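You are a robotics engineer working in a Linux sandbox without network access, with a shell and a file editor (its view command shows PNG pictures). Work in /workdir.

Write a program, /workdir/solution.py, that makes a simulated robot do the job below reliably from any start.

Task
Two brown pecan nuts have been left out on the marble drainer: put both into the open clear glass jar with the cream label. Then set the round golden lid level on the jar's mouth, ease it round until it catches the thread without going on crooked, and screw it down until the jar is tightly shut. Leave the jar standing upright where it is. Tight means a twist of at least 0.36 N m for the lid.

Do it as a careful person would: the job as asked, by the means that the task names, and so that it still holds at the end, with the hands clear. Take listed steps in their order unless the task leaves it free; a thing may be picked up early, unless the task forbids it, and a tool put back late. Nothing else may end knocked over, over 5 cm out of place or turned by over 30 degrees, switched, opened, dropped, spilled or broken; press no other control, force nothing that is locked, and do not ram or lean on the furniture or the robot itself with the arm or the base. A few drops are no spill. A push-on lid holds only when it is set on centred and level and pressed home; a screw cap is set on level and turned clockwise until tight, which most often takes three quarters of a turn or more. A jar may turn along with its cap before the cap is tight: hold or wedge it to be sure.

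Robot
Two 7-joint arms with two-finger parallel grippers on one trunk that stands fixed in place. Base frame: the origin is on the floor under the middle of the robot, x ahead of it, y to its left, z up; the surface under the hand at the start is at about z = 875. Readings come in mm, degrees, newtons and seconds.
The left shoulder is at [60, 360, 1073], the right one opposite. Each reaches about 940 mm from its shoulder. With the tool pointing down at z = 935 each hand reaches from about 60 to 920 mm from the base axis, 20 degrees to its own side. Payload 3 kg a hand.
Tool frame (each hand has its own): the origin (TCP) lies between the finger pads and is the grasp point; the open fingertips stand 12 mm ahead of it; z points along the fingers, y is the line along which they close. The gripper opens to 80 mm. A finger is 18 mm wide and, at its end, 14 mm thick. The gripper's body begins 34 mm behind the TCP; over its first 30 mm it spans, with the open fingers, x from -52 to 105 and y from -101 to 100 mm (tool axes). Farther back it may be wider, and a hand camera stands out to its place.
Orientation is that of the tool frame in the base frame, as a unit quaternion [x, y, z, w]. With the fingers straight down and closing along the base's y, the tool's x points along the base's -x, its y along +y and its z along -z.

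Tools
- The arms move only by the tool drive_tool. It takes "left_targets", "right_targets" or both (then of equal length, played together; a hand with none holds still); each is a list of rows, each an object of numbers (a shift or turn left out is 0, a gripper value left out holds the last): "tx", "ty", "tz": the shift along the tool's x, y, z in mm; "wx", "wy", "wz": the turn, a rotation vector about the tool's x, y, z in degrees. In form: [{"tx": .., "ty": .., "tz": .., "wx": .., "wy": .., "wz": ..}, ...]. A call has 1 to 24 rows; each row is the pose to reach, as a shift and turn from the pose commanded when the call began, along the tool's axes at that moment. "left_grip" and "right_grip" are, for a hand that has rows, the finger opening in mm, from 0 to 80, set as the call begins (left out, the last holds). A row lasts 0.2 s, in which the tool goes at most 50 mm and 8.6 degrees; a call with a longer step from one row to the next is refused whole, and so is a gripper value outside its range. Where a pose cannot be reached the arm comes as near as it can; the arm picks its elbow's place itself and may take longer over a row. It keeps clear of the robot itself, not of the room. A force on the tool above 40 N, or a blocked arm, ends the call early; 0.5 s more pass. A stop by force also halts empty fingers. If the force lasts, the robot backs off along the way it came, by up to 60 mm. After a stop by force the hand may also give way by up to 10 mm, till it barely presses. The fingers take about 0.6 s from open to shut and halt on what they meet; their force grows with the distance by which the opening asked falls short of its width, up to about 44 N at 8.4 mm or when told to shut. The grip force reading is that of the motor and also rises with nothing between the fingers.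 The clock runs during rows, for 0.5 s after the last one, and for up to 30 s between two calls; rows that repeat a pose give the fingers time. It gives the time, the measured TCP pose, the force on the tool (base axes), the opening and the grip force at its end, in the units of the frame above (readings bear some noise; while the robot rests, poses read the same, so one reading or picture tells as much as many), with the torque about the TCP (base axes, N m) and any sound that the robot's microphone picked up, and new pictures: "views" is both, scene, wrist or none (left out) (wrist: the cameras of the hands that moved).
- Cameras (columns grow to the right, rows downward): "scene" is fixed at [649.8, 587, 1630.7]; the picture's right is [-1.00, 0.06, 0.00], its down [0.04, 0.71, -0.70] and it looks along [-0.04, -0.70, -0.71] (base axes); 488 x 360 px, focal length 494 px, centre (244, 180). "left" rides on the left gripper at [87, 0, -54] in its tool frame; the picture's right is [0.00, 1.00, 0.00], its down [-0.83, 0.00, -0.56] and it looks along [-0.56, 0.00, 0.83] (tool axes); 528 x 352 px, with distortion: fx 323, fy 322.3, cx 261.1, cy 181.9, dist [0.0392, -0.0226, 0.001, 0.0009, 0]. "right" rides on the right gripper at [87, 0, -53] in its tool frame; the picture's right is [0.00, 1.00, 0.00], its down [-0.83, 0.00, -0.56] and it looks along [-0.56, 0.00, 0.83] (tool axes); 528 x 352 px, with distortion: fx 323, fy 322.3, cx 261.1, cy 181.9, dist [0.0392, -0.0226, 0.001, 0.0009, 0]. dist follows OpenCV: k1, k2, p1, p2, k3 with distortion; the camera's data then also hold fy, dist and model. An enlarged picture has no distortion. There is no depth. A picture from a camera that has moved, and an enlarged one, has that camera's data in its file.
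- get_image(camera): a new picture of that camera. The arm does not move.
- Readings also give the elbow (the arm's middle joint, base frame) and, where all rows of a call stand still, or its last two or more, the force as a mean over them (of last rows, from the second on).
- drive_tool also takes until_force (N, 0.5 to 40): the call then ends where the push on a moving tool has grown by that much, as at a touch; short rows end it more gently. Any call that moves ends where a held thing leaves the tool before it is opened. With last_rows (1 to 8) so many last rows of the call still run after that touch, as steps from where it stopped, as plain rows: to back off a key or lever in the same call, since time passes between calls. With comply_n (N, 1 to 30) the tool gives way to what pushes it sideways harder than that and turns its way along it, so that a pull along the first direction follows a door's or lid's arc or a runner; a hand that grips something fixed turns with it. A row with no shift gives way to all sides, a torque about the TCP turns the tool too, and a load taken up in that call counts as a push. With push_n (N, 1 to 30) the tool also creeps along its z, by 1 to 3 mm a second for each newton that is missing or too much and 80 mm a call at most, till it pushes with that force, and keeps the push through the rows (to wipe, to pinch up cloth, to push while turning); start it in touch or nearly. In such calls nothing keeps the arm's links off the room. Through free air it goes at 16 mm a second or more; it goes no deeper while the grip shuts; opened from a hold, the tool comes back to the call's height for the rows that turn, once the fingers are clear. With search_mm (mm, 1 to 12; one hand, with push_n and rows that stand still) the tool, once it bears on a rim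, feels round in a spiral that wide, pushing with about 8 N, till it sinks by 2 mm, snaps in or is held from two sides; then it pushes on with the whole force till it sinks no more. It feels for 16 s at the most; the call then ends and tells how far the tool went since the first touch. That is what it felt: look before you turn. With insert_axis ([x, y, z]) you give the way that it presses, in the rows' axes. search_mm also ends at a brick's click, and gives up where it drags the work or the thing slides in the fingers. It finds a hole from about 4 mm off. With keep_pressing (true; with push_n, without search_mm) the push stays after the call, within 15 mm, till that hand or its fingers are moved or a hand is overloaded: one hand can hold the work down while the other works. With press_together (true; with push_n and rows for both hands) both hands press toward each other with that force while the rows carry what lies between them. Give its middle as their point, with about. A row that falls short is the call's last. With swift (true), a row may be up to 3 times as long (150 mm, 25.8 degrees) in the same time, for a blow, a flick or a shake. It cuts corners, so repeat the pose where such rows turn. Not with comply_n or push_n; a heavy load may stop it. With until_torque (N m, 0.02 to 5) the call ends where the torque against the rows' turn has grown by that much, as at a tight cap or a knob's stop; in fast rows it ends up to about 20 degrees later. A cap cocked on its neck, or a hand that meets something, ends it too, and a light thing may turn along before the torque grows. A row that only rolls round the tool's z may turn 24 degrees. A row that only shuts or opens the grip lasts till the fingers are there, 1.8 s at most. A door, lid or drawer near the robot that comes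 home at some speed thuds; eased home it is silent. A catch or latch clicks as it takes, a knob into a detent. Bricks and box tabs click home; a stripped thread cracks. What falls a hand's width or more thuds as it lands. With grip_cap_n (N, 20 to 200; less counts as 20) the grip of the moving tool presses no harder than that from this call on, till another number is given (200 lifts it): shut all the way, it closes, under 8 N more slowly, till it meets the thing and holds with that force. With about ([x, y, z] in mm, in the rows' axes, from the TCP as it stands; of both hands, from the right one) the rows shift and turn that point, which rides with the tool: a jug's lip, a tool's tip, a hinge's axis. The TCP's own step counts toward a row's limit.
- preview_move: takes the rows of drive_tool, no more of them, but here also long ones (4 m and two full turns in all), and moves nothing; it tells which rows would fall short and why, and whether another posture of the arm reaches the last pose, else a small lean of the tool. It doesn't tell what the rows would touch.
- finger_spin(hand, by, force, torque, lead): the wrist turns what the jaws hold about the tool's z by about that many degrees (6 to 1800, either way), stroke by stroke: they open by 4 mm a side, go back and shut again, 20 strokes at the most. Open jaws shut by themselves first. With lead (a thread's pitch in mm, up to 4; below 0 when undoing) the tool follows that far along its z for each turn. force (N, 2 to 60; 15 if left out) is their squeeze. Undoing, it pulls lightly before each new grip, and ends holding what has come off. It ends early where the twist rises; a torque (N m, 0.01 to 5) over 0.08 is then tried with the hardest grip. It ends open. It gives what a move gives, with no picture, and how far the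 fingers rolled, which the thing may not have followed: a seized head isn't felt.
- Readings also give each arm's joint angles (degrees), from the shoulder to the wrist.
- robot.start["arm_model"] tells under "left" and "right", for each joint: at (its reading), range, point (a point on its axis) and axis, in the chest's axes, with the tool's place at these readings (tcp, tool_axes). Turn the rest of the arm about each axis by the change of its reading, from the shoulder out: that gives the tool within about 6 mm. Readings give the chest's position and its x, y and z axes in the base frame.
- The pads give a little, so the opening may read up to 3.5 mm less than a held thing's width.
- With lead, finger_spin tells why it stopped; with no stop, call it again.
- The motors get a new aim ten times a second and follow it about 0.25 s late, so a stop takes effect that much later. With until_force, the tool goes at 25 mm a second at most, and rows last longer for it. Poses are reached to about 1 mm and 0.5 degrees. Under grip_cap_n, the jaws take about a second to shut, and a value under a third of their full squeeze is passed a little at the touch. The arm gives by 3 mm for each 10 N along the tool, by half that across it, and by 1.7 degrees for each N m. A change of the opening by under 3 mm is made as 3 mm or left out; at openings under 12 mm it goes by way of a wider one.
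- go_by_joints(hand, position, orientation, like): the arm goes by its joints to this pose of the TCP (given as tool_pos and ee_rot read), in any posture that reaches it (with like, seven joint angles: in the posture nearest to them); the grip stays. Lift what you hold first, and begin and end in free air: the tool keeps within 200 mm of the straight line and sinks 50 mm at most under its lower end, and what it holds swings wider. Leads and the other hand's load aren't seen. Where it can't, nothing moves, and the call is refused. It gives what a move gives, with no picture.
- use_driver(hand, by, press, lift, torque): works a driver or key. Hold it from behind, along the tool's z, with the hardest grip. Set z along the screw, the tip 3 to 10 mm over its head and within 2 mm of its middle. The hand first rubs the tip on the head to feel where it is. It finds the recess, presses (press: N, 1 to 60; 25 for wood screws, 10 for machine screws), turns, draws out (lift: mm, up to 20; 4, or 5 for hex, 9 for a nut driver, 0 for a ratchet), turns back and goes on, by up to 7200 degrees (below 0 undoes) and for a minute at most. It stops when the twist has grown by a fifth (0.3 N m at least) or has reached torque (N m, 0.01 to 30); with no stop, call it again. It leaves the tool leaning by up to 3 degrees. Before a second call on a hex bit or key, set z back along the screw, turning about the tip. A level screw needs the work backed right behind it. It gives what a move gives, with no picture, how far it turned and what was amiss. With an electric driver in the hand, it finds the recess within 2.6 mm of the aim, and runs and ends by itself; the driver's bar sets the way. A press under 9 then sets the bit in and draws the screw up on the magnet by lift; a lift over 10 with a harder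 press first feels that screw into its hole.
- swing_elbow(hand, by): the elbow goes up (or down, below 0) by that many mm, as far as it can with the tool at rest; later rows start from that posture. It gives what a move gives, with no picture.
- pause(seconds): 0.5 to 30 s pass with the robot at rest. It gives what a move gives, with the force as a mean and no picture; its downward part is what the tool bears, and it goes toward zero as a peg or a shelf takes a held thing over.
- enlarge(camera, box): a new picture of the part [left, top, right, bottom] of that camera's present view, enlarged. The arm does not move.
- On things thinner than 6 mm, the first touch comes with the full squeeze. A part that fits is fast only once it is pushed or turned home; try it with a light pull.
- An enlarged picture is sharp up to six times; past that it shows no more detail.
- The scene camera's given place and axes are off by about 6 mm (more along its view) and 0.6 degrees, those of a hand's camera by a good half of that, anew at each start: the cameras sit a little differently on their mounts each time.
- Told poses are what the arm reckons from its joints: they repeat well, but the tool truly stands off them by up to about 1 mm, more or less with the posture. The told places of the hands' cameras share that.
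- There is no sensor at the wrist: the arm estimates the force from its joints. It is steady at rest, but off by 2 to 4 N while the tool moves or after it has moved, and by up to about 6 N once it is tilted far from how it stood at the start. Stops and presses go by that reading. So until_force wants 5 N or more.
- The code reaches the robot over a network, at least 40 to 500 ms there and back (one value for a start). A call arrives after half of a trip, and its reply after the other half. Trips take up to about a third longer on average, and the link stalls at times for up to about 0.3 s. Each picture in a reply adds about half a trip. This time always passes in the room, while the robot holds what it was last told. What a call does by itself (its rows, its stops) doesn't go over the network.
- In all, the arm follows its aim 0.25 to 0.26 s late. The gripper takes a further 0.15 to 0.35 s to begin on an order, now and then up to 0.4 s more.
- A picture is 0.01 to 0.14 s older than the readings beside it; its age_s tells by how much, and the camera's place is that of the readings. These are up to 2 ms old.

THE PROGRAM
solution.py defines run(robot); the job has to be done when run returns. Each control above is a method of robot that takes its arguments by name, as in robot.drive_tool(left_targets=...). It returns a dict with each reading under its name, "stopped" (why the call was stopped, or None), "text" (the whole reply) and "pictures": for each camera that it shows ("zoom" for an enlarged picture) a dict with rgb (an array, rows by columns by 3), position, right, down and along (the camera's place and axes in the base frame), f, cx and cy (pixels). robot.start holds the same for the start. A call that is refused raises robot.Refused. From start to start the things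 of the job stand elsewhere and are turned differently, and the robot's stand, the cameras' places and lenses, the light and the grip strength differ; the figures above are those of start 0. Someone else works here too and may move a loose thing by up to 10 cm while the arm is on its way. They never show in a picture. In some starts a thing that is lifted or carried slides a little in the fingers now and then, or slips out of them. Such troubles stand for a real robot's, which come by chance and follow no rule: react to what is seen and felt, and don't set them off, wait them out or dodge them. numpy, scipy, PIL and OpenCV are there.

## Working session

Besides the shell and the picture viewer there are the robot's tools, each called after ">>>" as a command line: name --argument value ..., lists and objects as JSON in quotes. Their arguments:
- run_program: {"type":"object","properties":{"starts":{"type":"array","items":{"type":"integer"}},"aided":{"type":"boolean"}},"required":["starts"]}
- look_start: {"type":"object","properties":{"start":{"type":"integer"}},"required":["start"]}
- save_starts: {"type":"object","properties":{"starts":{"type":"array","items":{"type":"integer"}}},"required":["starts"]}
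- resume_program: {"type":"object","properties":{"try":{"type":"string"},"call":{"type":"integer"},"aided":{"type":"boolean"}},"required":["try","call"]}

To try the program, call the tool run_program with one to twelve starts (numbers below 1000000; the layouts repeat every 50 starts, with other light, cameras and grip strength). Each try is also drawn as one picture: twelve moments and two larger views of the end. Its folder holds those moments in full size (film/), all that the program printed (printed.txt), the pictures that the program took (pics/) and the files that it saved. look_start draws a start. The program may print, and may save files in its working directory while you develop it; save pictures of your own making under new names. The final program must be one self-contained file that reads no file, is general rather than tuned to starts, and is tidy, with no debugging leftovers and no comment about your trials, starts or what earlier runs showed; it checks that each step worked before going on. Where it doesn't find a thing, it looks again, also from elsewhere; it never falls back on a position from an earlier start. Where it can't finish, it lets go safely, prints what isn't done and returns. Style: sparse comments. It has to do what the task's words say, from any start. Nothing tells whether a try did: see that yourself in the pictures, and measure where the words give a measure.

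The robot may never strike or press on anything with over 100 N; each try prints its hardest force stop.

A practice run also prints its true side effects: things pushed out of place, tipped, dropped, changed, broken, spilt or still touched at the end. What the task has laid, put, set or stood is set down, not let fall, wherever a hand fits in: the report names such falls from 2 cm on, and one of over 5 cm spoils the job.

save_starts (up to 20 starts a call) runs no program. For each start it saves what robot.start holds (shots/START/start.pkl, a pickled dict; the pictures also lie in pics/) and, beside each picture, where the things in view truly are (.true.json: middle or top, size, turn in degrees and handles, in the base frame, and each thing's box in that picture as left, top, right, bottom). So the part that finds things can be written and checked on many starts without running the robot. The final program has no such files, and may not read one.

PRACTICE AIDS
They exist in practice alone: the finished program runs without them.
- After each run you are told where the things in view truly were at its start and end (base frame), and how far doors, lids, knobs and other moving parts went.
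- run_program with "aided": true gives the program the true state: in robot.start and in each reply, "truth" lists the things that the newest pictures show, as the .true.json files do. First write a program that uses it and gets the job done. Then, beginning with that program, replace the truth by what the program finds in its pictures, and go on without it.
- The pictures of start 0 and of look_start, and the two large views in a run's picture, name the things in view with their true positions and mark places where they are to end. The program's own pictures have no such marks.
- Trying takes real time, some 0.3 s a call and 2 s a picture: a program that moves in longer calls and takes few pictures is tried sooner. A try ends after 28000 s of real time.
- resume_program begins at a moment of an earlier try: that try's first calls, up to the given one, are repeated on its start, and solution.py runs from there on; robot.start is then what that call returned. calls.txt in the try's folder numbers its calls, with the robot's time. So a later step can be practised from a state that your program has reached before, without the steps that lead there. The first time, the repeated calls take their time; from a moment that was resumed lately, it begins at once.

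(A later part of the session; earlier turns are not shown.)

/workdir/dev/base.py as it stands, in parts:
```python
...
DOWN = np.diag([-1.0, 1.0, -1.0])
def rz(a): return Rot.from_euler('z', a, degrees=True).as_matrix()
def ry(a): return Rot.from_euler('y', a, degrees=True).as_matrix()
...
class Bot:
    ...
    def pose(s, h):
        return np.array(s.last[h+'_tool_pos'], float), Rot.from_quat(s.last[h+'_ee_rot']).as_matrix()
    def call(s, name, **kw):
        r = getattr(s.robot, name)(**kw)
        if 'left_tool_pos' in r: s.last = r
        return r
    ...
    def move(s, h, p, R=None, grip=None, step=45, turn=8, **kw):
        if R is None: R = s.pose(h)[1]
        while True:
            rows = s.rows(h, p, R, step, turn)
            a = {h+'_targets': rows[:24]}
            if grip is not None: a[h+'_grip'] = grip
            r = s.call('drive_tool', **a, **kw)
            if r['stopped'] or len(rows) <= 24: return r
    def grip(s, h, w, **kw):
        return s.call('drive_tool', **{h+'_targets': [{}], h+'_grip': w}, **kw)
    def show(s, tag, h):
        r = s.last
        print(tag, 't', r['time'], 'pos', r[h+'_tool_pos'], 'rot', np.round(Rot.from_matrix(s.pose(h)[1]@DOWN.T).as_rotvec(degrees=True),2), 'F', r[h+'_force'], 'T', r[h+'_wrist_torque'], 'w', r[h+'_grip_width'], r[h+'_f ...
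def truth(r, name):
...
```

View /tmp/a.png

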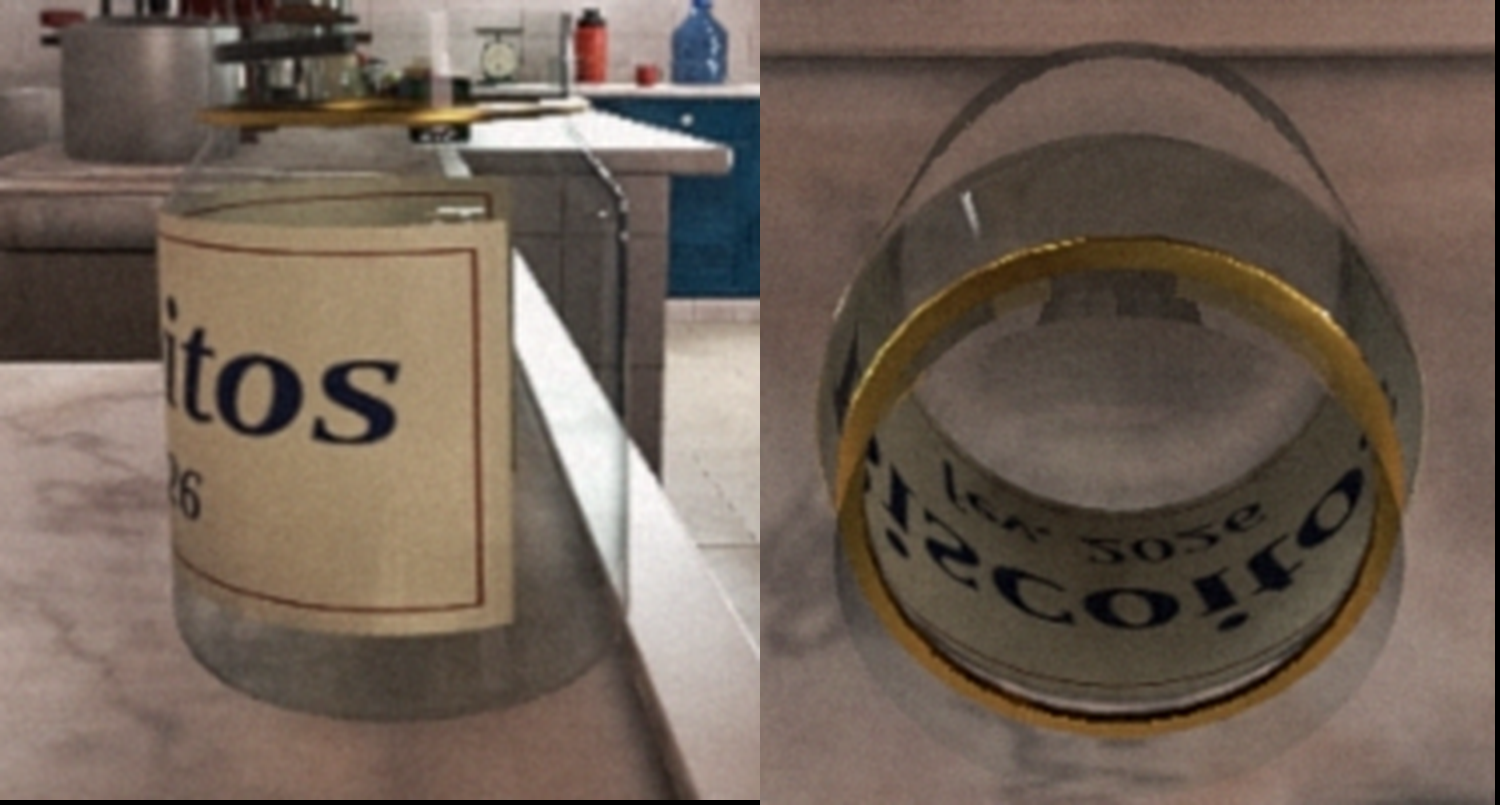

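```bash
cd /workdir; cat > dev/e2.py <<'E'
def run(robot):
    b = Bot(robot)
    J = np.array(truth(robot.start, 'biscuit jar')[0]['centre'])
    L = np.array(truth(robot.start, 'lid')[0]['centre'])
    for nut in truth(robot.start, 'pecan nut'):
        N = np.array(nut['centre']); h = 'left' if N[1] > -60 else 'right'
        home = b.pose(h)
        yaw = (nut['yaw']+90+30) % 180 - 90 - 30
        R = rz(yaw) @ DOWN
        b.move(h, [N[0]-60, N[1], 1050], R, grip=45)
        b.move(h, [N[0], N[1], 950], R, views='wrist')
        b.move(h, [N[0], N[1], 890], R, step=20); b.show('at nut', h)
        b.grip(h, 0, grip_cap_n=20); b.show('grip', h)
        w = b.last[h+'_grip_width']
        b.move(h, [N[0], N[1], 1020], R, views='wrist'); b.show('lift', h)
        b.move(h, [J[0], J[1], 1010], DOWN, views='both'); b.show('over', h)
        b.move(h, [J[0], J[1], 950], DOWN, until_force=6, step=5, views='both'); b.show('in', h)
        print(b.last['text'][-400:])
        p = b.pose(h)[0]
        b.move(h, [J[0], J[1], p[2]+8], DOWN); b.show('up', h)
        r = b.grip(h, w+6, views='both'); b.show('open', h); print(r['text'][-500:])
        b.move(h, [J[0], J[1], 1040], DOWN, views='wrist')
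        b.move(h, *home)
    h = 'right'
    b.move(h, [L[0], L[1], 1050], DOWN, grip=80)
    b.move(h, [L[0], L[1], 930], DOWN, views='wrist')
    b.move(h, [L[0], L[1], 889], DOWN, step=15, views='wrist'); b.show('at lid', h)
    b.grip(h, 0, grip_cap_n=200); b.show('grip', h)
    r = b.move(h, [L[0], L[1], 1030], DOWN, views='both'); b.show('lift', h); print(truth(r, 'lid'))
    r = b.move(h, [J[0], J[1], 1010], DOWN, views='both'); b.show('over', h); print(truth(r, 'lid'), truth(r, 'biscuit jar'))
    r = b.move(h, [J[0], J[1], 970], DOWN, until_force=6, step=3, views='both'); b.show('on', h); print(truth(r, 'lid'), truth(r, 'biscuit jar'))
    print(r['text'])
E
cat dev/base.py dev/e2.py > solution.py
```

```text
(no output)
```

>>> run_program --starts '[5]' --aided true

```text
start 5: the program ran to its end; ended at 48 s after 29 calls; force stops 0; side effects: biscuit jar was pushed out of place; biscuit jar is still touched; biscuit jar/cap is still touched; picture: runs/003_start5/film.png
truly, at the start (base frame, mm): pecan nut middle [585.0, -258.0, 887.0], turned 177.0 degrees; biscuit jar middle [545.0, -76.0, 929.0], turned 46.0 degrees; pecan nut middle [685.0, 156.0, 887.0], turned -135.0 degrees; spare wall tap middle [789.0, 6.0, 1162.0], turned to 0.0 degrees (shut 0.0, open 120.0); sink tap middle [744.0, -562.0, 1176.0], turned to 0.0 degrees (shut 0.0, open 120.0); lid middle [650.0, -70.0, 882.0], turned -90.0 degrees; dish sponge middle [798.0, 135.0, 913.0]
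truly, at the end (base frame, mm): pecan nut middle [518.0, 127.0, 1142.0], turned -163.0 degrees; biscuit jar middle [519.0, 139.0, 1181.0], turned 46.0 degrees; pecan nut middle [511.0, 154.0, 1141.0], turned -151.0 degrees; lid middle [546.0, -76.0, 963.0], turned -90.0 degrees; blue sink cloth middle [805.0, -117.0, 877.0], its own corners [[766.0, 18.0, 876.0], [746.0, -240.0, 876.0], [750.0, -241.0, 878.0], [776.0, 15.0, 881.0]], 51% lying open; spare wall tap middle [789.0, 6.0, 1162.0], turned to 0.0 degrees (shut 0.0, open 120.0); dish soap bottle middle [854.0, 21.0, 967.0], turned -80.0 degrees; dish sponge middle [798.0, 135.0, 913.0]; sponge caddy middle [805.0, 125.0, 896.0], turned -86.0 degrees
truly, parts that move: spare wall tap turns from 0 (shut) to 120 (open) degrees: 0 at the start, 0 to 0 on the way, 0 at the end; sink tap turns from 0 (shut) to 120 (open) degrees: 0 at the start, 0 to 0 on the way, 0 at the end; oven lamp switch turns from 0 (shut) to 30 (open) degrees: -0 at the start, -0 to -0 on the way, -0 at the end
ight_elbow: [45.0, -354.9, 1399.1]
left joints allow a turn about the tool's z of: [280.0, -80.0]
chest position: [0.1, -0.1, 1073.1]
chest axes: [[1.0, 0.0, 0.0], [0.0, 1.0, 0.0], [0.0, 0.0, 1.0]]
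at lid t 39.1 pos [649.3, -70.0, 889.9] rot [-0.11 -0.11  0.11] F [-0.2, -1.7, 1.7] T [0.13, 0.24, 0.21] w 79.6 0.0 J [15.0, 31.7, 12.4, 102.4, -9.1, 46.9, 31.8] stop None
grip t 40.8 pos [649.5, -70.0, 889.7] rot [-0.11 -0.11  0.11] F [-0.3, -1.6, 1.6] T [0.12, 0.22, 0.21] w 67.3 29.1 J [15.0, 31.7, 12.4, 102.4, -9.1, 46.9, 31.8] stop None
lift t 42.9 pos [650.2, -70.2, 1029.1] rot [0.11 0.23 0.  ] F [0.4, 0.4, 0.4] T [0.07, 0.23, 0.08] w 67.3 29.1 J [14.1, 21.6, 13.9, 96.0, -5.5, 63.1, 29.5] stop None
[{'name': 'lid', 'centre': [651.0, -70.0, 1022.0], 'size': [68.0, 68.0, 15.0], 'yaw': -90.0, 'tilt': 0, 'foot_top_z': [1014.0, 1030.0]}]
over t 44.3 pos [544.8, -75.8, 1009.9] rot [0.11 0.11 0.  ] F [0.3, 0.1, 0.7] T [-0.05, 0.1, 0.1] w 67.3 28.5 J [14.7, 6.5, 16.0, 120.1, -2.0, 53.7, 31.7] stop None
[{'name': 'lid', 'centre': [545.0, -76.0, 1003.0], 'size': [68.0, 68.0, 15.0], 'yaw': -90.0, 'tilt': 0, 'foot_top_z': [995.0, 1011.0]}] [{'name': 'biscuit jar', 'centre': [519.0, 139.0, 1181.0], 'size': [80.0, 80.0, 108.0], 'yaw': 46.0, 'tilt': 1, 'foot_top_z': [1126.0, 1236.0]}]
on t 47.7 pos [546.1, -75.8, 970.0] rot [ 0.   -0.34  0.  ] F [1.7, -0.7, 1.6] T [-0.14, 0.19, 0.28] w 67.3 28.9 J [15.0, 9.7, 15.7, 122.5, -3.8, 48.0, 33.0] stop None
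[{'name': 'lid', 'centre': [546.0, -76.0, 963.0], 'size': [68.0, 68.0, 15.0], 'yaw': -90.0, 'tilt': 0, 'foot_top_z': [955.0, 971.0]}] [{'name': 'biscuit jar', 'centre': [519.0, 139.0, 1181.0], 'size': [80.0, 80.0, 108.0], 'yaw': 46.0, 'tilt': 1, 'foot_top_z': [1126.0, 1235.0]}]
time: 47.7
left_tool_pos: [518.0, 139.7, 1236.7]
left_ee_rot: [0.0, 1.0, -0.003, 0.001]
left_force: [-0.8, -1.4, -3.1]
left_wrist_torque: [0.19, -0.13, -0.13]
left_grip_width: 24.3
left_finger_force: 0.1
left_joint angles: [15.6, -9.7, 9.0, 105.1, 1.8, 84.2, 24.4]
left_elbow: [83.1, 340.0, 1397.9]
right_tool_pos: [546.1, -75.8, 970.0]
right_ee_rot: [0.0, 1.0, 0.0, 0.003]
right_force: [1.7, -0.7, 1.6]
right_wrist_torque: [-0.14, 0.19, 0.28]
right_grip_width: 67.3
right_finger_force: 28.9
right_joint angles: [15.0, 9.7, 15.7, 122.5, -3.8, 48.0, 33.0]
right_elbow: [181.0, -304.2, 1371.1]
right joints allow a turn about the tool's z of: [90.0, -270.0]
chest position: [0.2, -0.1, 1073.1]
chest axes: [[1.0, 0.0, -0.0001], [0.0, 1.0, 0.0], [0.0001, 0.0, 1.0]]
```

```bash
cd /workdir; grep -E "^(at nut|grip|lift|over|in|up|open) t" runs/003_start5/printed.txt | cut -c1-260; grep -v -E "^(left_|right_|chest|time|at nut|grip|lift|over|in|up|open)" runs/003_start5/printed.txt | cut -c1-300 | head -20; ls runs/003_start5/pics/*.png | xargs -n1 basename | tr '\n' ' '
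```

```text
at nut t 3.9 pos [585.1, -257.9, 890.3] rot [ 0.23 -0.23 -3.44] F [0.1, -0.2, 1.3] T [-0.05, 0.03, 0.03] w 45.1 0.0 J [2.0, 13.9, 8.8, 130.6, -3.3, 35.5, 16.6] stop None
grip t 6.3 pos [585.5, -257.5, 889.7] rot [-0.34 -0.11 -3.32] F [-0.3, -0.4, 1.5] T [-0.03, -0.03, 0.06] w 21.2 17.7 J [2.3, 14.1, 8.6, 130.3, -4.1, 35.8, 17.3] stop None
lift t 7.5 pos [584.8, -259.9, 1020.2] rot [ 0.23  0.11 -2.86] F [-0.2, -0.4, 0.2] T [-0.07, -0.06, -0.03] w 21.2 17.4 J [1.5, 1.0, 9.3, 125.2, 0.0, 53.8, 13.7] stop None
over t 9.1 pos [545.4, -75.3, 1009.6] rot [0.   0.11 0.  ] F [0.6, -1.7, 0.5] T [0.22, 0.26, 0.07] w 21.2 17.8 J [12.3, 6.7, 18.5, 120.0, -2.6, 53.8, 32.2] stop None
in t 10.7 pos [545.9, -74.8, 995.5] rot [0.11 0.   0.  ] F [-0.1, -1.3, 2.3] T [0.0, 0.19, 0.13] w 21.2 17.6 J [12.5, 7.8, 18.4, 120.8, -3.0, 51.7, 32.5] stop stopped in row 5 (right hand): the force on the tool changed by as much as was asked; the commanded p
up t 11.5 pos [544.4, -76.4, 1003.0] rot [0.   0.11 0.  ] F [0.2, -1.1, -0.2] T [-0.04, 0.19, 0.08] w 21.2 17.5 J [12.4, 7.0, 18.4, 120.7, -2.7, 52.8, 32.2] stop None
open t 12.7 pos [544.5, -76.3, 1002.9] rot [0.   0.11 0.  ] F [0.1, -1.1, 0.0] T [-0.04, 0.19, 0.08] w 27.2 0.1 J [12.3, 7.0, 18.4, 120.7, -2.6, 52.8, 32.2] stop None
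at nut t 20.3 pos [684.7, 155.6, 889.4] rot [ 0.12  0.12 45.03] F [-1.1, 0.3, 1.4] T [0.06, -0.06, -0.03] w 45.1 0.1 J [14.9, 31.3, 3.5, 102.2, -2.6, 46.8, 64.8] stop None
grip t 22.6 pos [684.8, 155.7, 889.2] rot [ 0.12  0.12 45.03] F [-1.1, 0.3, 1.4] T [0.03, -0.11, 0.0] w 21.2 17.3 J [14.9, 31.3, 3.5, 102.2, -2.6, 46.8, 64.8] stop None
lift t 23.7 pos [684.5, 156.3, 1020.2] rot [ 0.24  0.24 45.03] F [-0.7, 0.2, 0.4] T [0.07, -0.07, -0.03] w 21.2 17.8 J [14.8, 21.4, 3.7, 96.9, -1.6, 62.0, 64.2] stop None
over t 25.7 pos [544.3, -75.3, 1010.3] rot [-0.46 -0.23  0.11] F [-0.9, 0.6, 0.7] T [-0.02, -0.13, -0.02] w 21.2 17.3 J [27.3, 21.5, 16.5, 99.6, -6.8, 59.6, 46.4] stop None
in t 28.2 pos [545.4, -76.4, 977.4] rot [ 0.   -0.34 -0.34] F [-1.8, -0.9, 1.3] T [0.06, -0.06, 0.08] w 21.2 17.6 J [27.8, 23.9, 16.0, 101.0, -8.1, 56.0, 46.7] stop stopped in row 10 (left hand): the force on the tool changed by as much as was asked; the comma
up t 29.2 pos [545.2, -75.6, 985.3] rot [0.23 0.23 0.23] F [-1.2, 0.0, -1.2] T [0.02, -0.03, 0.01] w 21.2 17.5 J [27.7, 23.5, 16.1, 100.2, -7.5, 57.6, 46.8] stop None
open t 30.7 pos [544.0, -75.7, 985.0] rot [0.34 0.23 0.23] F [-1.1, -0.7, -1.0] T [0.27, 0.04, -0.01] w 24.1 0.0 J [27.8, 23.5, 16.1, 100.3, -7.6, 57.7, 46.9] stop None
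grip t 40.8 pos [649.5, -70.0, 889.7] rot [-0.11 -0.11  0.11] F [-0.3, -1.6, 1.6] T [0.12, 0.22, 0.21] w 67.3 29.1 J [15.0, 31.7, 12.4, 102.4, -9.1, 46.9, 31.8] stop None
lift t 42.9 pos [650.2, -70.2, 1029.1] rot [0.11 0.23 0.  ] F [0.4, 0.4, 0.4] T [0.07, 0.23, 0.08] w 67.3 29.1 J [14.1, 21.6, 13.9, 96.0, -5.5, 63.1, 29.5] stop None
over t 44.3 pos [544.8, -75.8, 1009.9] rot [0.11 0.11 0.  ] F [0.3, 0.1, 0.7] T [-0.05, 0.1, 0.1] w 67.3 28.5 J [14.7, 6.5, 16.0, 120.1, -2.0, 53.7, 31.7] stop None
, 7.8, 18.4, 120.8, -3.0, 51.7, 32.5]
right joints allow a turn about the tool's z of: [80.0, -240.0]
stopped in row 5 (right hand): the force on the tool changed by as much as was asked; the commanded pose now lies on the row's line, as far along as the tool got
ol_pos: [544.5, -76.3, 1002.9]
right joints allow a turn about the tool's z of: [80.0, -240.0]
heard: thud
1.2, -17.1, 3.4, 118.7, 0.8, 78.4, 4.2]
left joints allow a turn about the tool's z of: [280.0, -80.0]
stopped in row 10 (left hand): the force on the tool changed by as much as was asked; the commanded pose now lies on the row's line, as far along as the tool got
, 1331.1]
left joints allow a turn about the tool's z of: [280.0, -80.0]
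at lid t 39.1 pos [649.3, -70.0, 889.9] rot [-0.11 -0.11  0.11] F [-0.2, -1.7, 1.7] T [0.13, 0.24, 0.21] w 79.6 0.0 J [15.0, 31.7, 12.4, 102.4, -9.1, 46.9, 31.8] stop None
[{'name': 'lid', 'centre': [651.0, -70.0, 1022.0], 'size': [68.0, 68.0, 15.0], 'yaw': -90.0, 'tilt': 0, 'foot_top_z': [1014.0, 1030.0]}]
[{'name': 'lid', 'centre': [545.0, -76.0, 1003.0], 'size': [68.0, 68.0, 15.0], 'yaw': -90.0, 'tilt': 0, 'foot_top_z': [995.0, 1011.0]}] [{'name': 'biscuit jar', 'centre': [519.0, 139.0, 1181.0], 'size': [80.0, 80.0, 108.0], 'yaw': 46.0, 'tilt': 1, 'foot_top_z': [1126.0, 1236.0]}]
on t 47.7 pos [546.1, -75.8, 970.0] rot [ 0.   -0.34  0.  ] F [1.7, -0.7, 1.6] T [-0.14, 0.19, 0.28] w 67.3 28.9 J [15.0, 9.7, 15.7, 122.5, -3.8, 48.0, 33.0] stop None
[{'name': 'lid', 'centre': [546.0, -76.0, 963.0], 'size': [68.0, 68.0, 15.0], 'yaw': -90.0, 'tilt': 0, 'foot_top_z': [955.0, 971.0]}] [{'name': 'biscuit jar', 'centre': [519.0, 139.0, 1181.0], 'size': [80.0, 80.0, 108.0], 'yaw': 46.0, 'tilt': 1, 'foot_top_z': [1126.0, 1235.0]}]
right joints allow a turn about the tool's z of: [90.0, -270.0]
000_left.png 000_right.png 000_scene.png 002_right.png 006_right.png 007_right.png 007_scene.png 008_right.png 008_scene.png 010_right.png 010_scene.png 011_right.png 015_left.png 018_left.png 020_left.png 020_scene.png 021_left.png 021_scene.png 023_left.png 023_scene.png 024_left.png 028_right.png 029_right.png 031_right.png 031_scene.png 032_right.png 032_scene.png 033_right.png 033_scene.png 
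```

View /workdir/runs/003_start5/film.png

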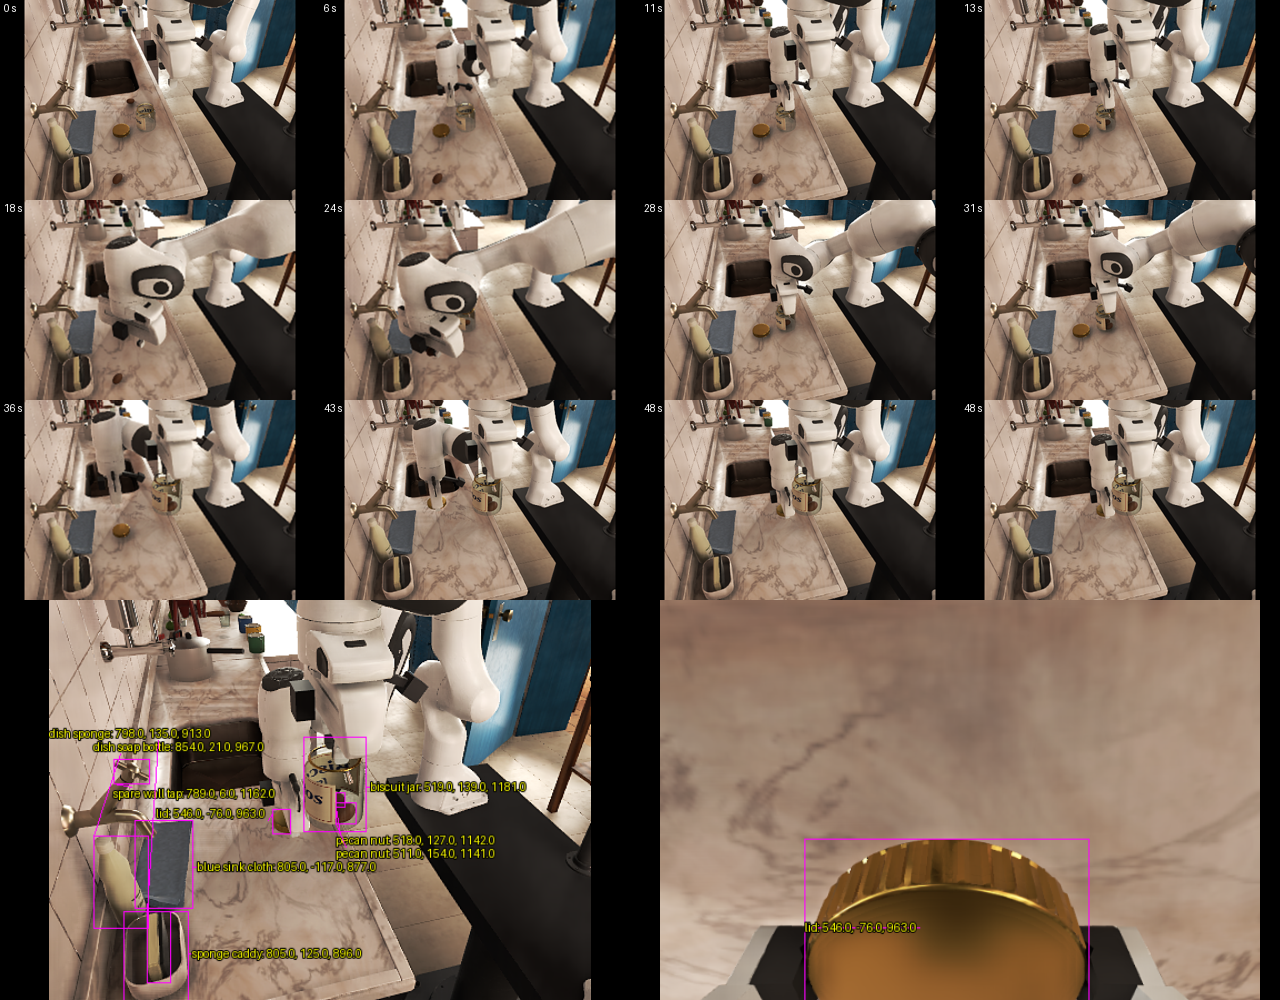

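```bash
cd /workdir; cat >> dev/base.py <<'E'
def notes(r):
    return [l for l in r['text'].split('\n') if not l.startswith(('left_', 'right_', 'chest', 'time', 'left joints', 'right joints'))]
def tr(r):
    return [(n[:3], t['centre'], t['yaw'], t['tilt']) for n in ('lid', 'biscuit jar') for t in truth(r, n)]
def brief(b, tag, h):
    r = b.last
    print(tag, 't', r['time'], r[h+'_tool_pos'], 'rot', np.round(Rot.from_matrix(b.pose(h)[1]@DOWN.T).as_euler('xyz', degrees=True),1), 'F', r[h+'_force'], 'T', r[h+'_wrist_torque'], 'w', r[h+'_grip_width'], r[h+'_finger_force'], tr(r), [n[:90] for n in notes(r)])
E
cat > dev/e3.py <<'E'
def run(robot):
    b = Bot(robot)
    J = np.array(truth(robot.start, 'biscuit jar')[0]['centre'])
    L = np.array(truth(robot.start, 'lid')[0]['centre'])
    h = 'right'
    b.move(h, [L[0], L[1], 1050], DOWN, grip=80)
    b.move(h, [L[0], L[1], 930], DOWN)
    b.move(h, [L[0], L[1], 890], DOWN, step=15); brief(b, 'at lid', h)
    b.grip(h, 0, grip_cap_n=200); brief(b, 'grip', h)
    r = b.move(h, [L[0], L[1], 1030], DOWN); brief(b, 'lift', h)
    R = rz(150) @ DOWN
    b.move(h, [J[0], J[1], 1020], rz(75)@DOWN)
    r = b.move(h, [J[0], J[1], 1005], R, views='wrist'); brief(b, 'over', h)
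    r = b.move(h, [J[0], J[1], 1005], R, views='wrist'); brief(b, 'over', h)
    r = b.move(h, [J[0], J[1], 975], R, until_force=6, step=2, views='wrist'); brief(b, 'on', h)
    b.call('drive_tool', right_targets=[{}]*3, push_n=8, views='wrist'); brief(b, 'push', h)
    for k in range(12):
        b.call('drive_tool', right_targets=[{'wz': 6*i} for i in range(1, 6)], push_n=8, until_torque=0.5, views='wrist'); brief(b, 'turn', h)
    print(b.last['text'])
E
cat dev/base.py dev/e3.py > solution.py
```

```text
(no output)
```

>>> run_program --starts '[5]' --aided true

```text
start 5: the program ran to its end; ended at 37 s after 22 calls; force stops 0; side effects: biscuit jar is still touched; picture: runs/004_start5/film.png
truly, at the start (base frame, mm): pecan nut middle [585.0, -258.0, 887.0], turned 177.0 degrees; biscuit jar middle [545.0, -76.0, 929.0], turned 46.0 degrees; pecan nut middle [685.0, 156.0, 887.0], turned -135.0 degrees; spare wall tap middle [789.0, 6.0, 1162.0], turned to 0.0 degrees (shut 0.0, open 120.0); sink tap middle [744.0, -562.0, 1176.0], turned to 0.0 degrees (shut 0.0, open 120.0); lid middle [650.0, -70.0, 882.0], turned -90.0 degrees; dish sponge middle [798.0, 135.0, 913.0]
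truly, at the end (base frame, mm): pecan nut middle [585.0, -258.0, 887.0], turned 177.0 degrees; biscuit jar middle [545.0, -76.0, 929.0], turned -28.0 degrees; pecan nut middle [685.0, 156.0, 887.0], turned -135.0 degrees; lid middle [648.0, -52.0, 882.0], turned -92.0 degrees; blue sink cloth middle [805.0, -117.0, 877.0], its own corners [[766.0, 18.0, 876.0], [746.0, -240.0, 876.0], [750.0, -241.0, 878.0], [776.0, 15.0, 881.0]], 51% lying open; spare wall tap middle [789.0, 6.0, 1162.0], turned to 0.0 degrees (shut 0.0, open 120.0); dish soap bottle middle [854.0, 21.0, 967.0], turned -80.0 degrees; dish sponge middle [798.0, 135.0, 913.0]; sponge caddy middle [805.0, 125.0, 896.0], turned -86.0 degrees
truly, parts that move: spare wall tap turns from 0 (shut) to 120 (open) degrees: 0 at the start, 0 to 0 on the way, 0 at the end; sink tap turns from 0 (shut) to 120 (open) degrees: 0 at the start, 0 to 0 on the way, 0 at the end
15, 0.25, 0.26] w 0.0 21.4 [('lid', [648.0, -52.0, 882.0], -92.0, 0), ('bis', [546.0, -76.0, 929.0], 6.0, 0)] []
turn t 30.8 [545.0, -76.0, 949.0] rot [ -0.   -0.2 -60.3] F [1.6, -0.5, 7.5] T [-0.13, 0.25, 0.31] w 0.0 21.9 [('lid', [648.0, -52.0, 882.0], -92.0, 0), ('bis', [546.0, -77.0, 929.0], -2.0, 0)] []
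turn t 32.4 [544.9, -76.0, 949.0] rot [  0.    0.  -90.1] F [-0.5, -0.6, 7.8] T [-0.23, -0.22, 0.1] w 0.0 22.1 [('lid', [648.0, -52.0, 882.0], -92.0, 0), ('bis', [546.0, -77.0, 929.0], -7.0, 0)] []
turn t 34.0 [544.6, -76.3, 948.8] rot [   0.     0.3 -120.1] F [0.4, -1.7, 6.3] T [0.16, 0.22, -0.07] w 0.0 21.4 [('lid', [648.0, -52.0, 882.0], -92.0, 0), ('bis', [545.0, -78.0, 929.0], -22.0, 0)] []
turn t 35.1 [545.0, -74.6, 949.2] rot [   0.     0.4 -133.8] F [-0.4, 1.1, 7.1] T [-0.09, 0.2, 0.22] w 0.0 22.0 [('lid', [648.0, -52.0, 882.0], -92.0, 0), ('bis', [544.0, -76.0, 929.0], -28.0, 0)] ['right hand out of reach, approached as far as the arm can: row 3 (row 3: joint 7 at its en']
turn t 35.9 [544.7, -75.5, 949.3] rot [  -0.     0.3 -133.8] F [-0.6, 0.5, 7.3] T [-0.13, 0.15, 0.18] w 0.0 21.7 [('lid', [648.0, -52.0, 882.0], -92.0, 0), ('bis', [545.0, -76.0, 929.0], -28.0, 0)] ['right hand out of reach, approached as far as the arm can: row 1 (row 1: joint 7 at its en']
turn t 36.7 [544.7, -75.5, 949.3] rot [   0.     0.4 -133.9] F [-0.5, 0.5, 7.6] T [-0.12, 0.17, 0.16] w 0.0 21.5 [('lid', [648.0, -52.0, 882.0], -92.0, 0), ('bis', [545.0, -76.0, 929.0], -28.0, 0)] ['right hand out of reach, approached as far as the arm can: row 1 (row 1: joint 7 at its en']
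time: 36.7
left_tool_pos: [519.8, 139.1, 1236.7]
left_ee_rot: [0.0, 1.0, 0.0, 0.0]
left_force: [-0.6, 0.0, 0.2]
left_wrist_torque: [-0.13, -0.14, -0.05]
left_grip_width: 80.1
left_finger_force: 0.0
left_joint angles: [18.1, -9.0, 6.9, 104.4, 1.1, 84.5, 24.8]
left_elbow: [87.0, 341.0, 1398.2]
right_tool_pos: [544.7, -75.5, 949.3]
right_ee_rot: [0.92, 0.391, 0.003, -0.001]
right_force: [-0.5, 0.5, 7.6]
right_wrist_torque: [-0.12, 0.17, 0.16]
right_grip_width: 0.0
right_finger_force: 21.5
right_joint angles: [102.4, 88.9, -99.8, 117.0, 84.9, 98.1, 118.9]
right_elbow: [72.1, -33.9, 1092.9]
right hand out of reach, approached as far as the arm can: row 1 (row 1: joint 7 at its end (1 is at the shoulder); short by 0.0 mm and 6.0 degrees)
right joints allow a turn about the tool's z of: [0.0, -330.0]
chest position: [-0.1, -0.1, 1073.1]
chest axes: [[1.0, 0.0, 0.0002], [0.0, 1.0, 0.0], [-0.0002, 0.0, 1.0]]
```

```bash
cd /workdir; grep -v -E "^(left_|right_|chest|time)" $(ls -d runs/* | tail -1)/printed.txt | cut -c1-330
```

```text
at lid t 6.0 [651.3, -69.1, 902.4] rot [ 0.6  2.4 -0.1] F [4.0, -2.4, 25.7] T [0.19, 2.05, 0.38] w 80.1 0.1 [('lid', [650.0, -70.0, 882.0], -90.0, 0), ('bis', [551.0, -73.0, 932.0], 46.0, 7)] []
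grip t 7.5 [651.2, -69.6, 902.7] rot [0.9 2.4 0.2] F [3.8, -2.4, 24.8] T [0.13, 1.93, 0.12] w 0.0 21.5 [('lid', [649.0, -52.0, 882.0], -92.0, 0), ('bis', [551.0, -74.0, 932.0], 46.0, 7)] []
lift t 8.7 [644.2, -69.4, 1017.3] rot [-0.7 -2.1 -0.2] F [0.4, -1.3, 0.2] T [0.09, 0.2, -0.01] w 0.0 21.6 [('lid', [648.0, -52.0, 882.0], -92.0, 0), ('bis', [545.0, -76.0, 929.0], 46.0, 0)] []
over t 13.8 [544.8, -76.1, 1005.0] rot [ 1.000e-01 -2.000e-01  1.497e+02] F [0.7, 0.0, 1.6] T [-0.05, 0.03, 0.15] w 0.0 22.0 [('lid', [648.0, -52.0, 882.0], -92.0, 0), ('bis', [545.0, -76.0, 929.0], 46.0, 0)] []
over t 14.6 [544.9, -75.6, 1005.2] rot [-0.0e+00  1.0e-01  1.5e+02] F [0.4, -0.3, 1.9] T [0.0, -0.01, 0.12] w 0.0 21.5 [('lid', [648.0, -52.0, 882.0], -92.0, 0), ('bis', [545.0, -76.0, 929.0], 46.0, 0)] []
on t 18.4 [545.1, -76.0, 974.5] rot [-1.000e-01 -0.000e+00  1.499e+02] F [0.2, -0.5, 2.3] T [-0.07, 0.07, 0.11] w 0.0 21.1 [('lid', [648.0, -52.0, 882.0], -92.0, 0), ('bis', [545.0, -76.0, 929.0], 46.0, 0)] []
push t 19.6 [545.4, -75.7, 969.7] rot [-1.000e-01 -0.000e+00  1.499e+02] F [0.3, -0.5, 2.3] T [-0.03, 0.1, 0.14] w 0.0 21.8 [('lid', [648.0, -52.0, 882.0], -92.0, 0), ('bis', [545.0, -76.0, 929.0], 46.0, 0)] []
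turn t 21.1 [545.3, -75.6, 962.1] rot [-1.000e-01 -1.000e-01  1.197e+02] F [0.0, -0.3, 1.9] T [0.18, -0.01, 0.2] w 0.0 21.3 [('lid', [648.0, -52.0, 882.0], -92.0, 0), ('bis', [545.0, -76.0, 929.0], 46.0, 0)] []
turn t 22.7 [544.4, -75.3, 953.4] rot [ 0.1 -0.2 89.7] F [0.8, -0.2, 0.0] T [0.03, 0.32, 0.21] w 0.0 21.9 [('lid', [648.0, -52.0, 882.0], -92.0, 0), ('bis', [545.0, -76.0, 929.0], 46.0, 0)] []
turn t 24.3 [545.8, -75.3, 948.8] rot [-0.1 -0.4 60. ] F [-2.0, -0.6, 8.8] T [0.07, -0.31, 0.04] w 0.0 21.0 [('lid', [648.0, -52.0, 882.0], -92.0, 0), ('bis', [546.0, -75.0, 929.0], 39.0, 0)] []
turn t 25.9 [546.4, -75.9, 949.0] rot [-0.1 -0.4 29.7] F [0.8, -1.5, 9.7] T [-0.03, -0.1, -0.1] w 0.0 21.9 [('lid', [648.0, -52.0, 882.0], -92.0, 0), ('bis', [546.0, -76.0, 929.0], 23.0, 0)] []
turn t 27.5 [545.7, -75.5, 948.9] rot [-0.1 -0.1 -0.3] F [2.0, -1.6, 8.4] T [-0.18, 0.19, 0.07] w 0.0 21.3 [('lid', [648.0, -52.0, 882.0], -92.0, 0), ('bis', [546.0, -76.0, 929.0], 14.0, 0)] []
turn t 29.1 [545.6, -76.0, 949.0] rot [ -0.1  -0.1 -30.1] F [1.0, -2.9, 8.5] T [-0.15, 0.25, 0.26] w 0.0 21.4 [('lid', [648.0, -52.0, 882.0], -92.0, 0), ('bis', [546.0, -76.0, 929.0], 6.0, 0)] []
turn t 30.8 [545.0, -76.0, 949.0] rot [ -0.   -0.2 -60.3] F [1.6, -0.5, 7.5] T [-0.13, 0.25, 0.31] w 0.0 21.9 [('lid', [648.0, -52.0, 882.0], -92.0, 0), ('bis', [546.0, -77.0, 929.0], -2.0, 0)] []
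turn t 32.4 [544.9, -76.0, 949.0] rot [  0.    0.  -90.1] F [-0.5, -0.6, 7.8] T [-0.23, -0.22, 0.1] w 0.0 22.1 [('lid', [648.0, -52.0, 882.0], -92.0, 0), ('bis', [546.0, -77.0, 929.0], -7.0, 0)] []
turn t 34.0 [544.6, -76.3, 948.8] rot [   0.     0.3 -120.1] F [0.4, -1.7, 6.3] T [0.16, 0.22, -0.07] w 0.0 21.4 [('lid', [648.0, -52.0, 882.0], -92.0, 0), ('bis', [545.0, -78.0, 929.0], -22.0, 0)] []
turn t 35.1 [545.0, -74.6, 949.2] rot [   0.     0.4 -133.8] F [-0.4, 1.1, 7.1] T [-0.09, 0.2, 0.22] w 0.0 22.0 [('lid', [648.0, -52.0, 882.0], -92.0, 0), ('bis', [544.0, -76.0, 929.0], -28.0, 0)] ['right hand out of reach, approached as far as the arm can: row 3 (row 3: joint 7 at its en']
turn t 35.9 [544.7, -75.5, 949.3] rot [  -0.     0.3 -133.8] F [-0.6, 0.5, 7.3] T [-0.13, 0.15, 0.18] w 0.0 21.7 [('lid', [648.0, -52.0, 882.0], -92.0, 0), ('bis', [545.0, -76.0, 929.0], -28.0, 0)] ['right hand out of reach, approached as far as the arm can: row 1 (row 1: joint 7 at its en']
turn t 36.7 [544.7, -75.5, 949.3] rot [   0.     0.4 -133.9] F [-0.5, 0.5, 7.6] T [-0.12, 0.17, 0.16] w 0.0 21.5 [('lid', [648.0, -52.0, 882.0], -92.0, 0), ('bis', [545.0, -76.0, 929.0], -28.0, 0)] ['right hand out of reach, approached as far as the arm can: row 1 (row 1: joint 7 at its en']
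right hand out of reach, approached as far as the arm can: row 1 (row 1: joint 7 at its end (1 is at the shoulder); short by 0.0 mm and 6.0 degrees)
right joints allow a turn about the tool's z of: [0.0, -330.0]
```

```bash
cd /workdir; cat > dev/e4.py <<'E'
def run(robot):
    b = Bot(robot)
    out = []
    def snap(tag):
        r = robot.get_image(camera='left'); out.append((tag, r['pictures']['left'], b.pose('right')))
    b.move('right', [450, -200, 1100], DOWN, grip=40)
    R = rz(-90) @ ry(-56) @ DOWN
    b.move('left', [450, 250, 1200], rz(-90)@DOWN)
    b.move('left', [450, 80, 1230], R); snap('side')
    b.move('right', [450, -200, 1100], rz(90)@DOWN); snap('front')
    b.move('right', [450, -100, 1160], rz(90)@DOWN, grip=22); snap('front near')
    b.move('right', [450, -100, 1160], DOWN); snap('side near')
    b.move('right', [450, -400, 1200], DOWN)
    b.move('left', [450, 250, 1250], rz(-90)@DOWN)
    b.move('left', [450, 250, 1250], DOWN)
    for p, yaw in (([550, 300, 1150], -50), ([520, 0, 1150], 0)):
        b.move('left', p, rz(yaw) @ ry(-45) @ DOWN); snap('tap')
    pickle.dump(out, open('hand.pkl', 'wb'))
E
cat dev/base.py dev/e4.py > solution.py
```

```text
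(no output)
```

>>> run_program --starts '[5]'

```text
start 5: the program ran to its end; ended at 25 s after 17 calls; force stops 0; side effects: none; picture: runs/005_start5/film.png
truly, at the start (base frame, mm): pecan nut middle [585.0, -258.0, 887.0], turned 177.0 degrees; biscuit jar middle [545.0, -76.0, 929.0], turned 46.0 degrees; pecan nut middle [685.0, 156.0, 887.0], turned -135.0 degrees; spare wall tap middle [789.0, 6.0, 1162.0], turned to 0.0 degrees (shut 0.0, open 120.0); sink tap middle [744.0, -562.0, 1176.0], turned to 0.0 degrees (shut 0.0, open 120.0); lid middle [650.0, -70.0, 882.0], turned -90.0 degrees; dish sponge middle [798.0, 135.0, 913.0]
truly, at the end (base frame, mm): pecan nut middle [585.0, -258.0, 887.0], turned 177.0 degrees; biscuit jar middle [545.0, -76.0, 929.0], turned 46.0 degrees; pecan nut middle [685.0, 156.0, 887.0], turned -135.0 degrees; spare wall tap middle [789.0, 6.0, 1162.0], turned to 0.0 degrees (shut 0.0, open 120.0); lid middle [650.0, -70.0, 882.0], turned -90.0 degrees; sink tap middle [744.0, -562.0, 1176.0], turned to 0.0 degrees (shut 0.0, open 120.0); dish sponge middle [798.0, 135.0, 913.0]; dish soap bottle middle [854.0, 21.0, 967.0], turned -80.0 degrees; sponge caddy middle [805.0, 125.0, 896.0], turned -86.0 degrees; blue sink cloth middle [805.0, -117.0, 877.0], its own corners [[766.0, 18.0, 876.0], [746.0, -240.0, 876.0], [750.0, -241.0, 878.0], [776.0, 15.0, 881.0]], 51% lying open
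truly, parts that move: spare wall tap turns from 0 (shut) to 120 (open) degrees: 0 at the start, 0 to 0 on the way, 0 at the end; sink tap turns from 0 (shut) to 120 (open) degrees: 0 at the start, 0 to 0 on the way, 0 at the end
```

```bash
cd /workdir; cat > dev/cam.py <<'E'
import numpy as np, cv2
def project(pic, P):
    d = np.asarray(P, float) - pic['position']
    z = d @ pic['along']; x = d @ pic['right']/z; y = d @ pic['down']/z
    if 'dist' in pic:
        k1,k2,p1,p2,k3 = pic['dist']; r2 = x*x+y*y; g = 1+r2*(k1+r2*(k2+r2*k3))
        x, y = x*g+2*p1*x*y+p2*(r2+2*x*x), y*g+p1*(r2+2*y*y)+2*p2*x*y
    return np.stack([pic['cx']+pic['f']*x, pic['cy']+pic.get('fy', pic['f'])*y], -1)
def ray(pic, uv):
    uv = np.asarray(uv, float)
    K = np.array([[pic['f'],0,pic['cx']],[0,pic.get('fy',pic['f']),pic['cy']],[0,0,1]])
    n = cv2.undistortPoints(uv.reshape(-1,1,2), K, np.asarray(pic.get('dist', np.zeros(5)),float)).reshape(uv.shape)
    return n[...,:1]*pic['right']+n[...,1:]*pic['down']+pic['along']
E
ls runs/005_start5; python3 - <<'E'
import pickle,sys,numpy as np,cv2
sys.path.insert(0,'dev'); from cam import *
out=pickle.load(open('runs/005_start5/hand.pkl','rb'))
ims=[]
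for tag,pic,(p,R) in out[:4]:
    ax=0 if 'side' in tag else 1
    s=2.5 if 'near' not in tag else 5
    W=700;H=700
    u=(np.arange(W)-W/2)/s; v=(np.arange(H)-H)/s+25
    U,V=np.meshgrid(u,v)
    P=p+U[...,None]*R[:,ax]+V[...,None]*R[:,2]
    m=project(pic,P).astype(np.float32)-0.5
    im=cv2.remap(pic['rgb'],m[...,0],m[...,1],cv2.INTER_CUBIC).copy()
    st=20 if s<3 else 10
    for g in range(-300,300,st):
        x=int(g*s+W/2); y=int((g-25)*s+H)
        cv2.line(im,(x,H-10),(x,H),(0,255,0)); cv2.putText(im,str(g),(x-10,H-14),0,0.35,(0,255,0))
        cv2.line(im,(0,y),(10,y),(0,255,0)); cv2.putText(im,str(g),(12,y+4),0,0.35,(0,255,0))
        for g2 in range(-300,300,st): cv2.circle(im,(x,int((g2-25)*s+H)),1,(255,0,0),-1)
    ims.append(im)
M=np.vstack([np.hstack(ims[:2]),np.hstack([ims[3],ims[2]])])
cv2.imwrite('/tmp/a.png',M[...,::-1])
cv2.imwrite('/tmp/b.png',np.hstack([cv2.resize(o[1]['rgb'][::-1,::-1],None,fx=1.5,fy=1.5) for o in out[4:]])[...,::-1])
for o in out: print(o[0],o[1]['position'],o[1]['along'])
E
```

```text
calls.txt
film
film.png
hand.pkl
pics
printed.txt
solution.py
side [ 451.7  174.2 1187.1] [ 0.0011 -1.      0.0013]
front [ 451.6  174.3 1187. ] [ 0.001  -1.      0.0014]
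front near [ 451.6  174.3 1187. ] [ 0.0011 -1.      0.001 ]
side near [ 451.6  174.2 1187. ] [ 9.0e-04 -1.0e+00  1.3e-03]
tap [ 488.2  375.6 1126.6] [ 0.6268 -0.7571 -0.1841]
tap [ 421.7    1.3 1125.2] [ 0.9838 -0.002  -0.1793]
```

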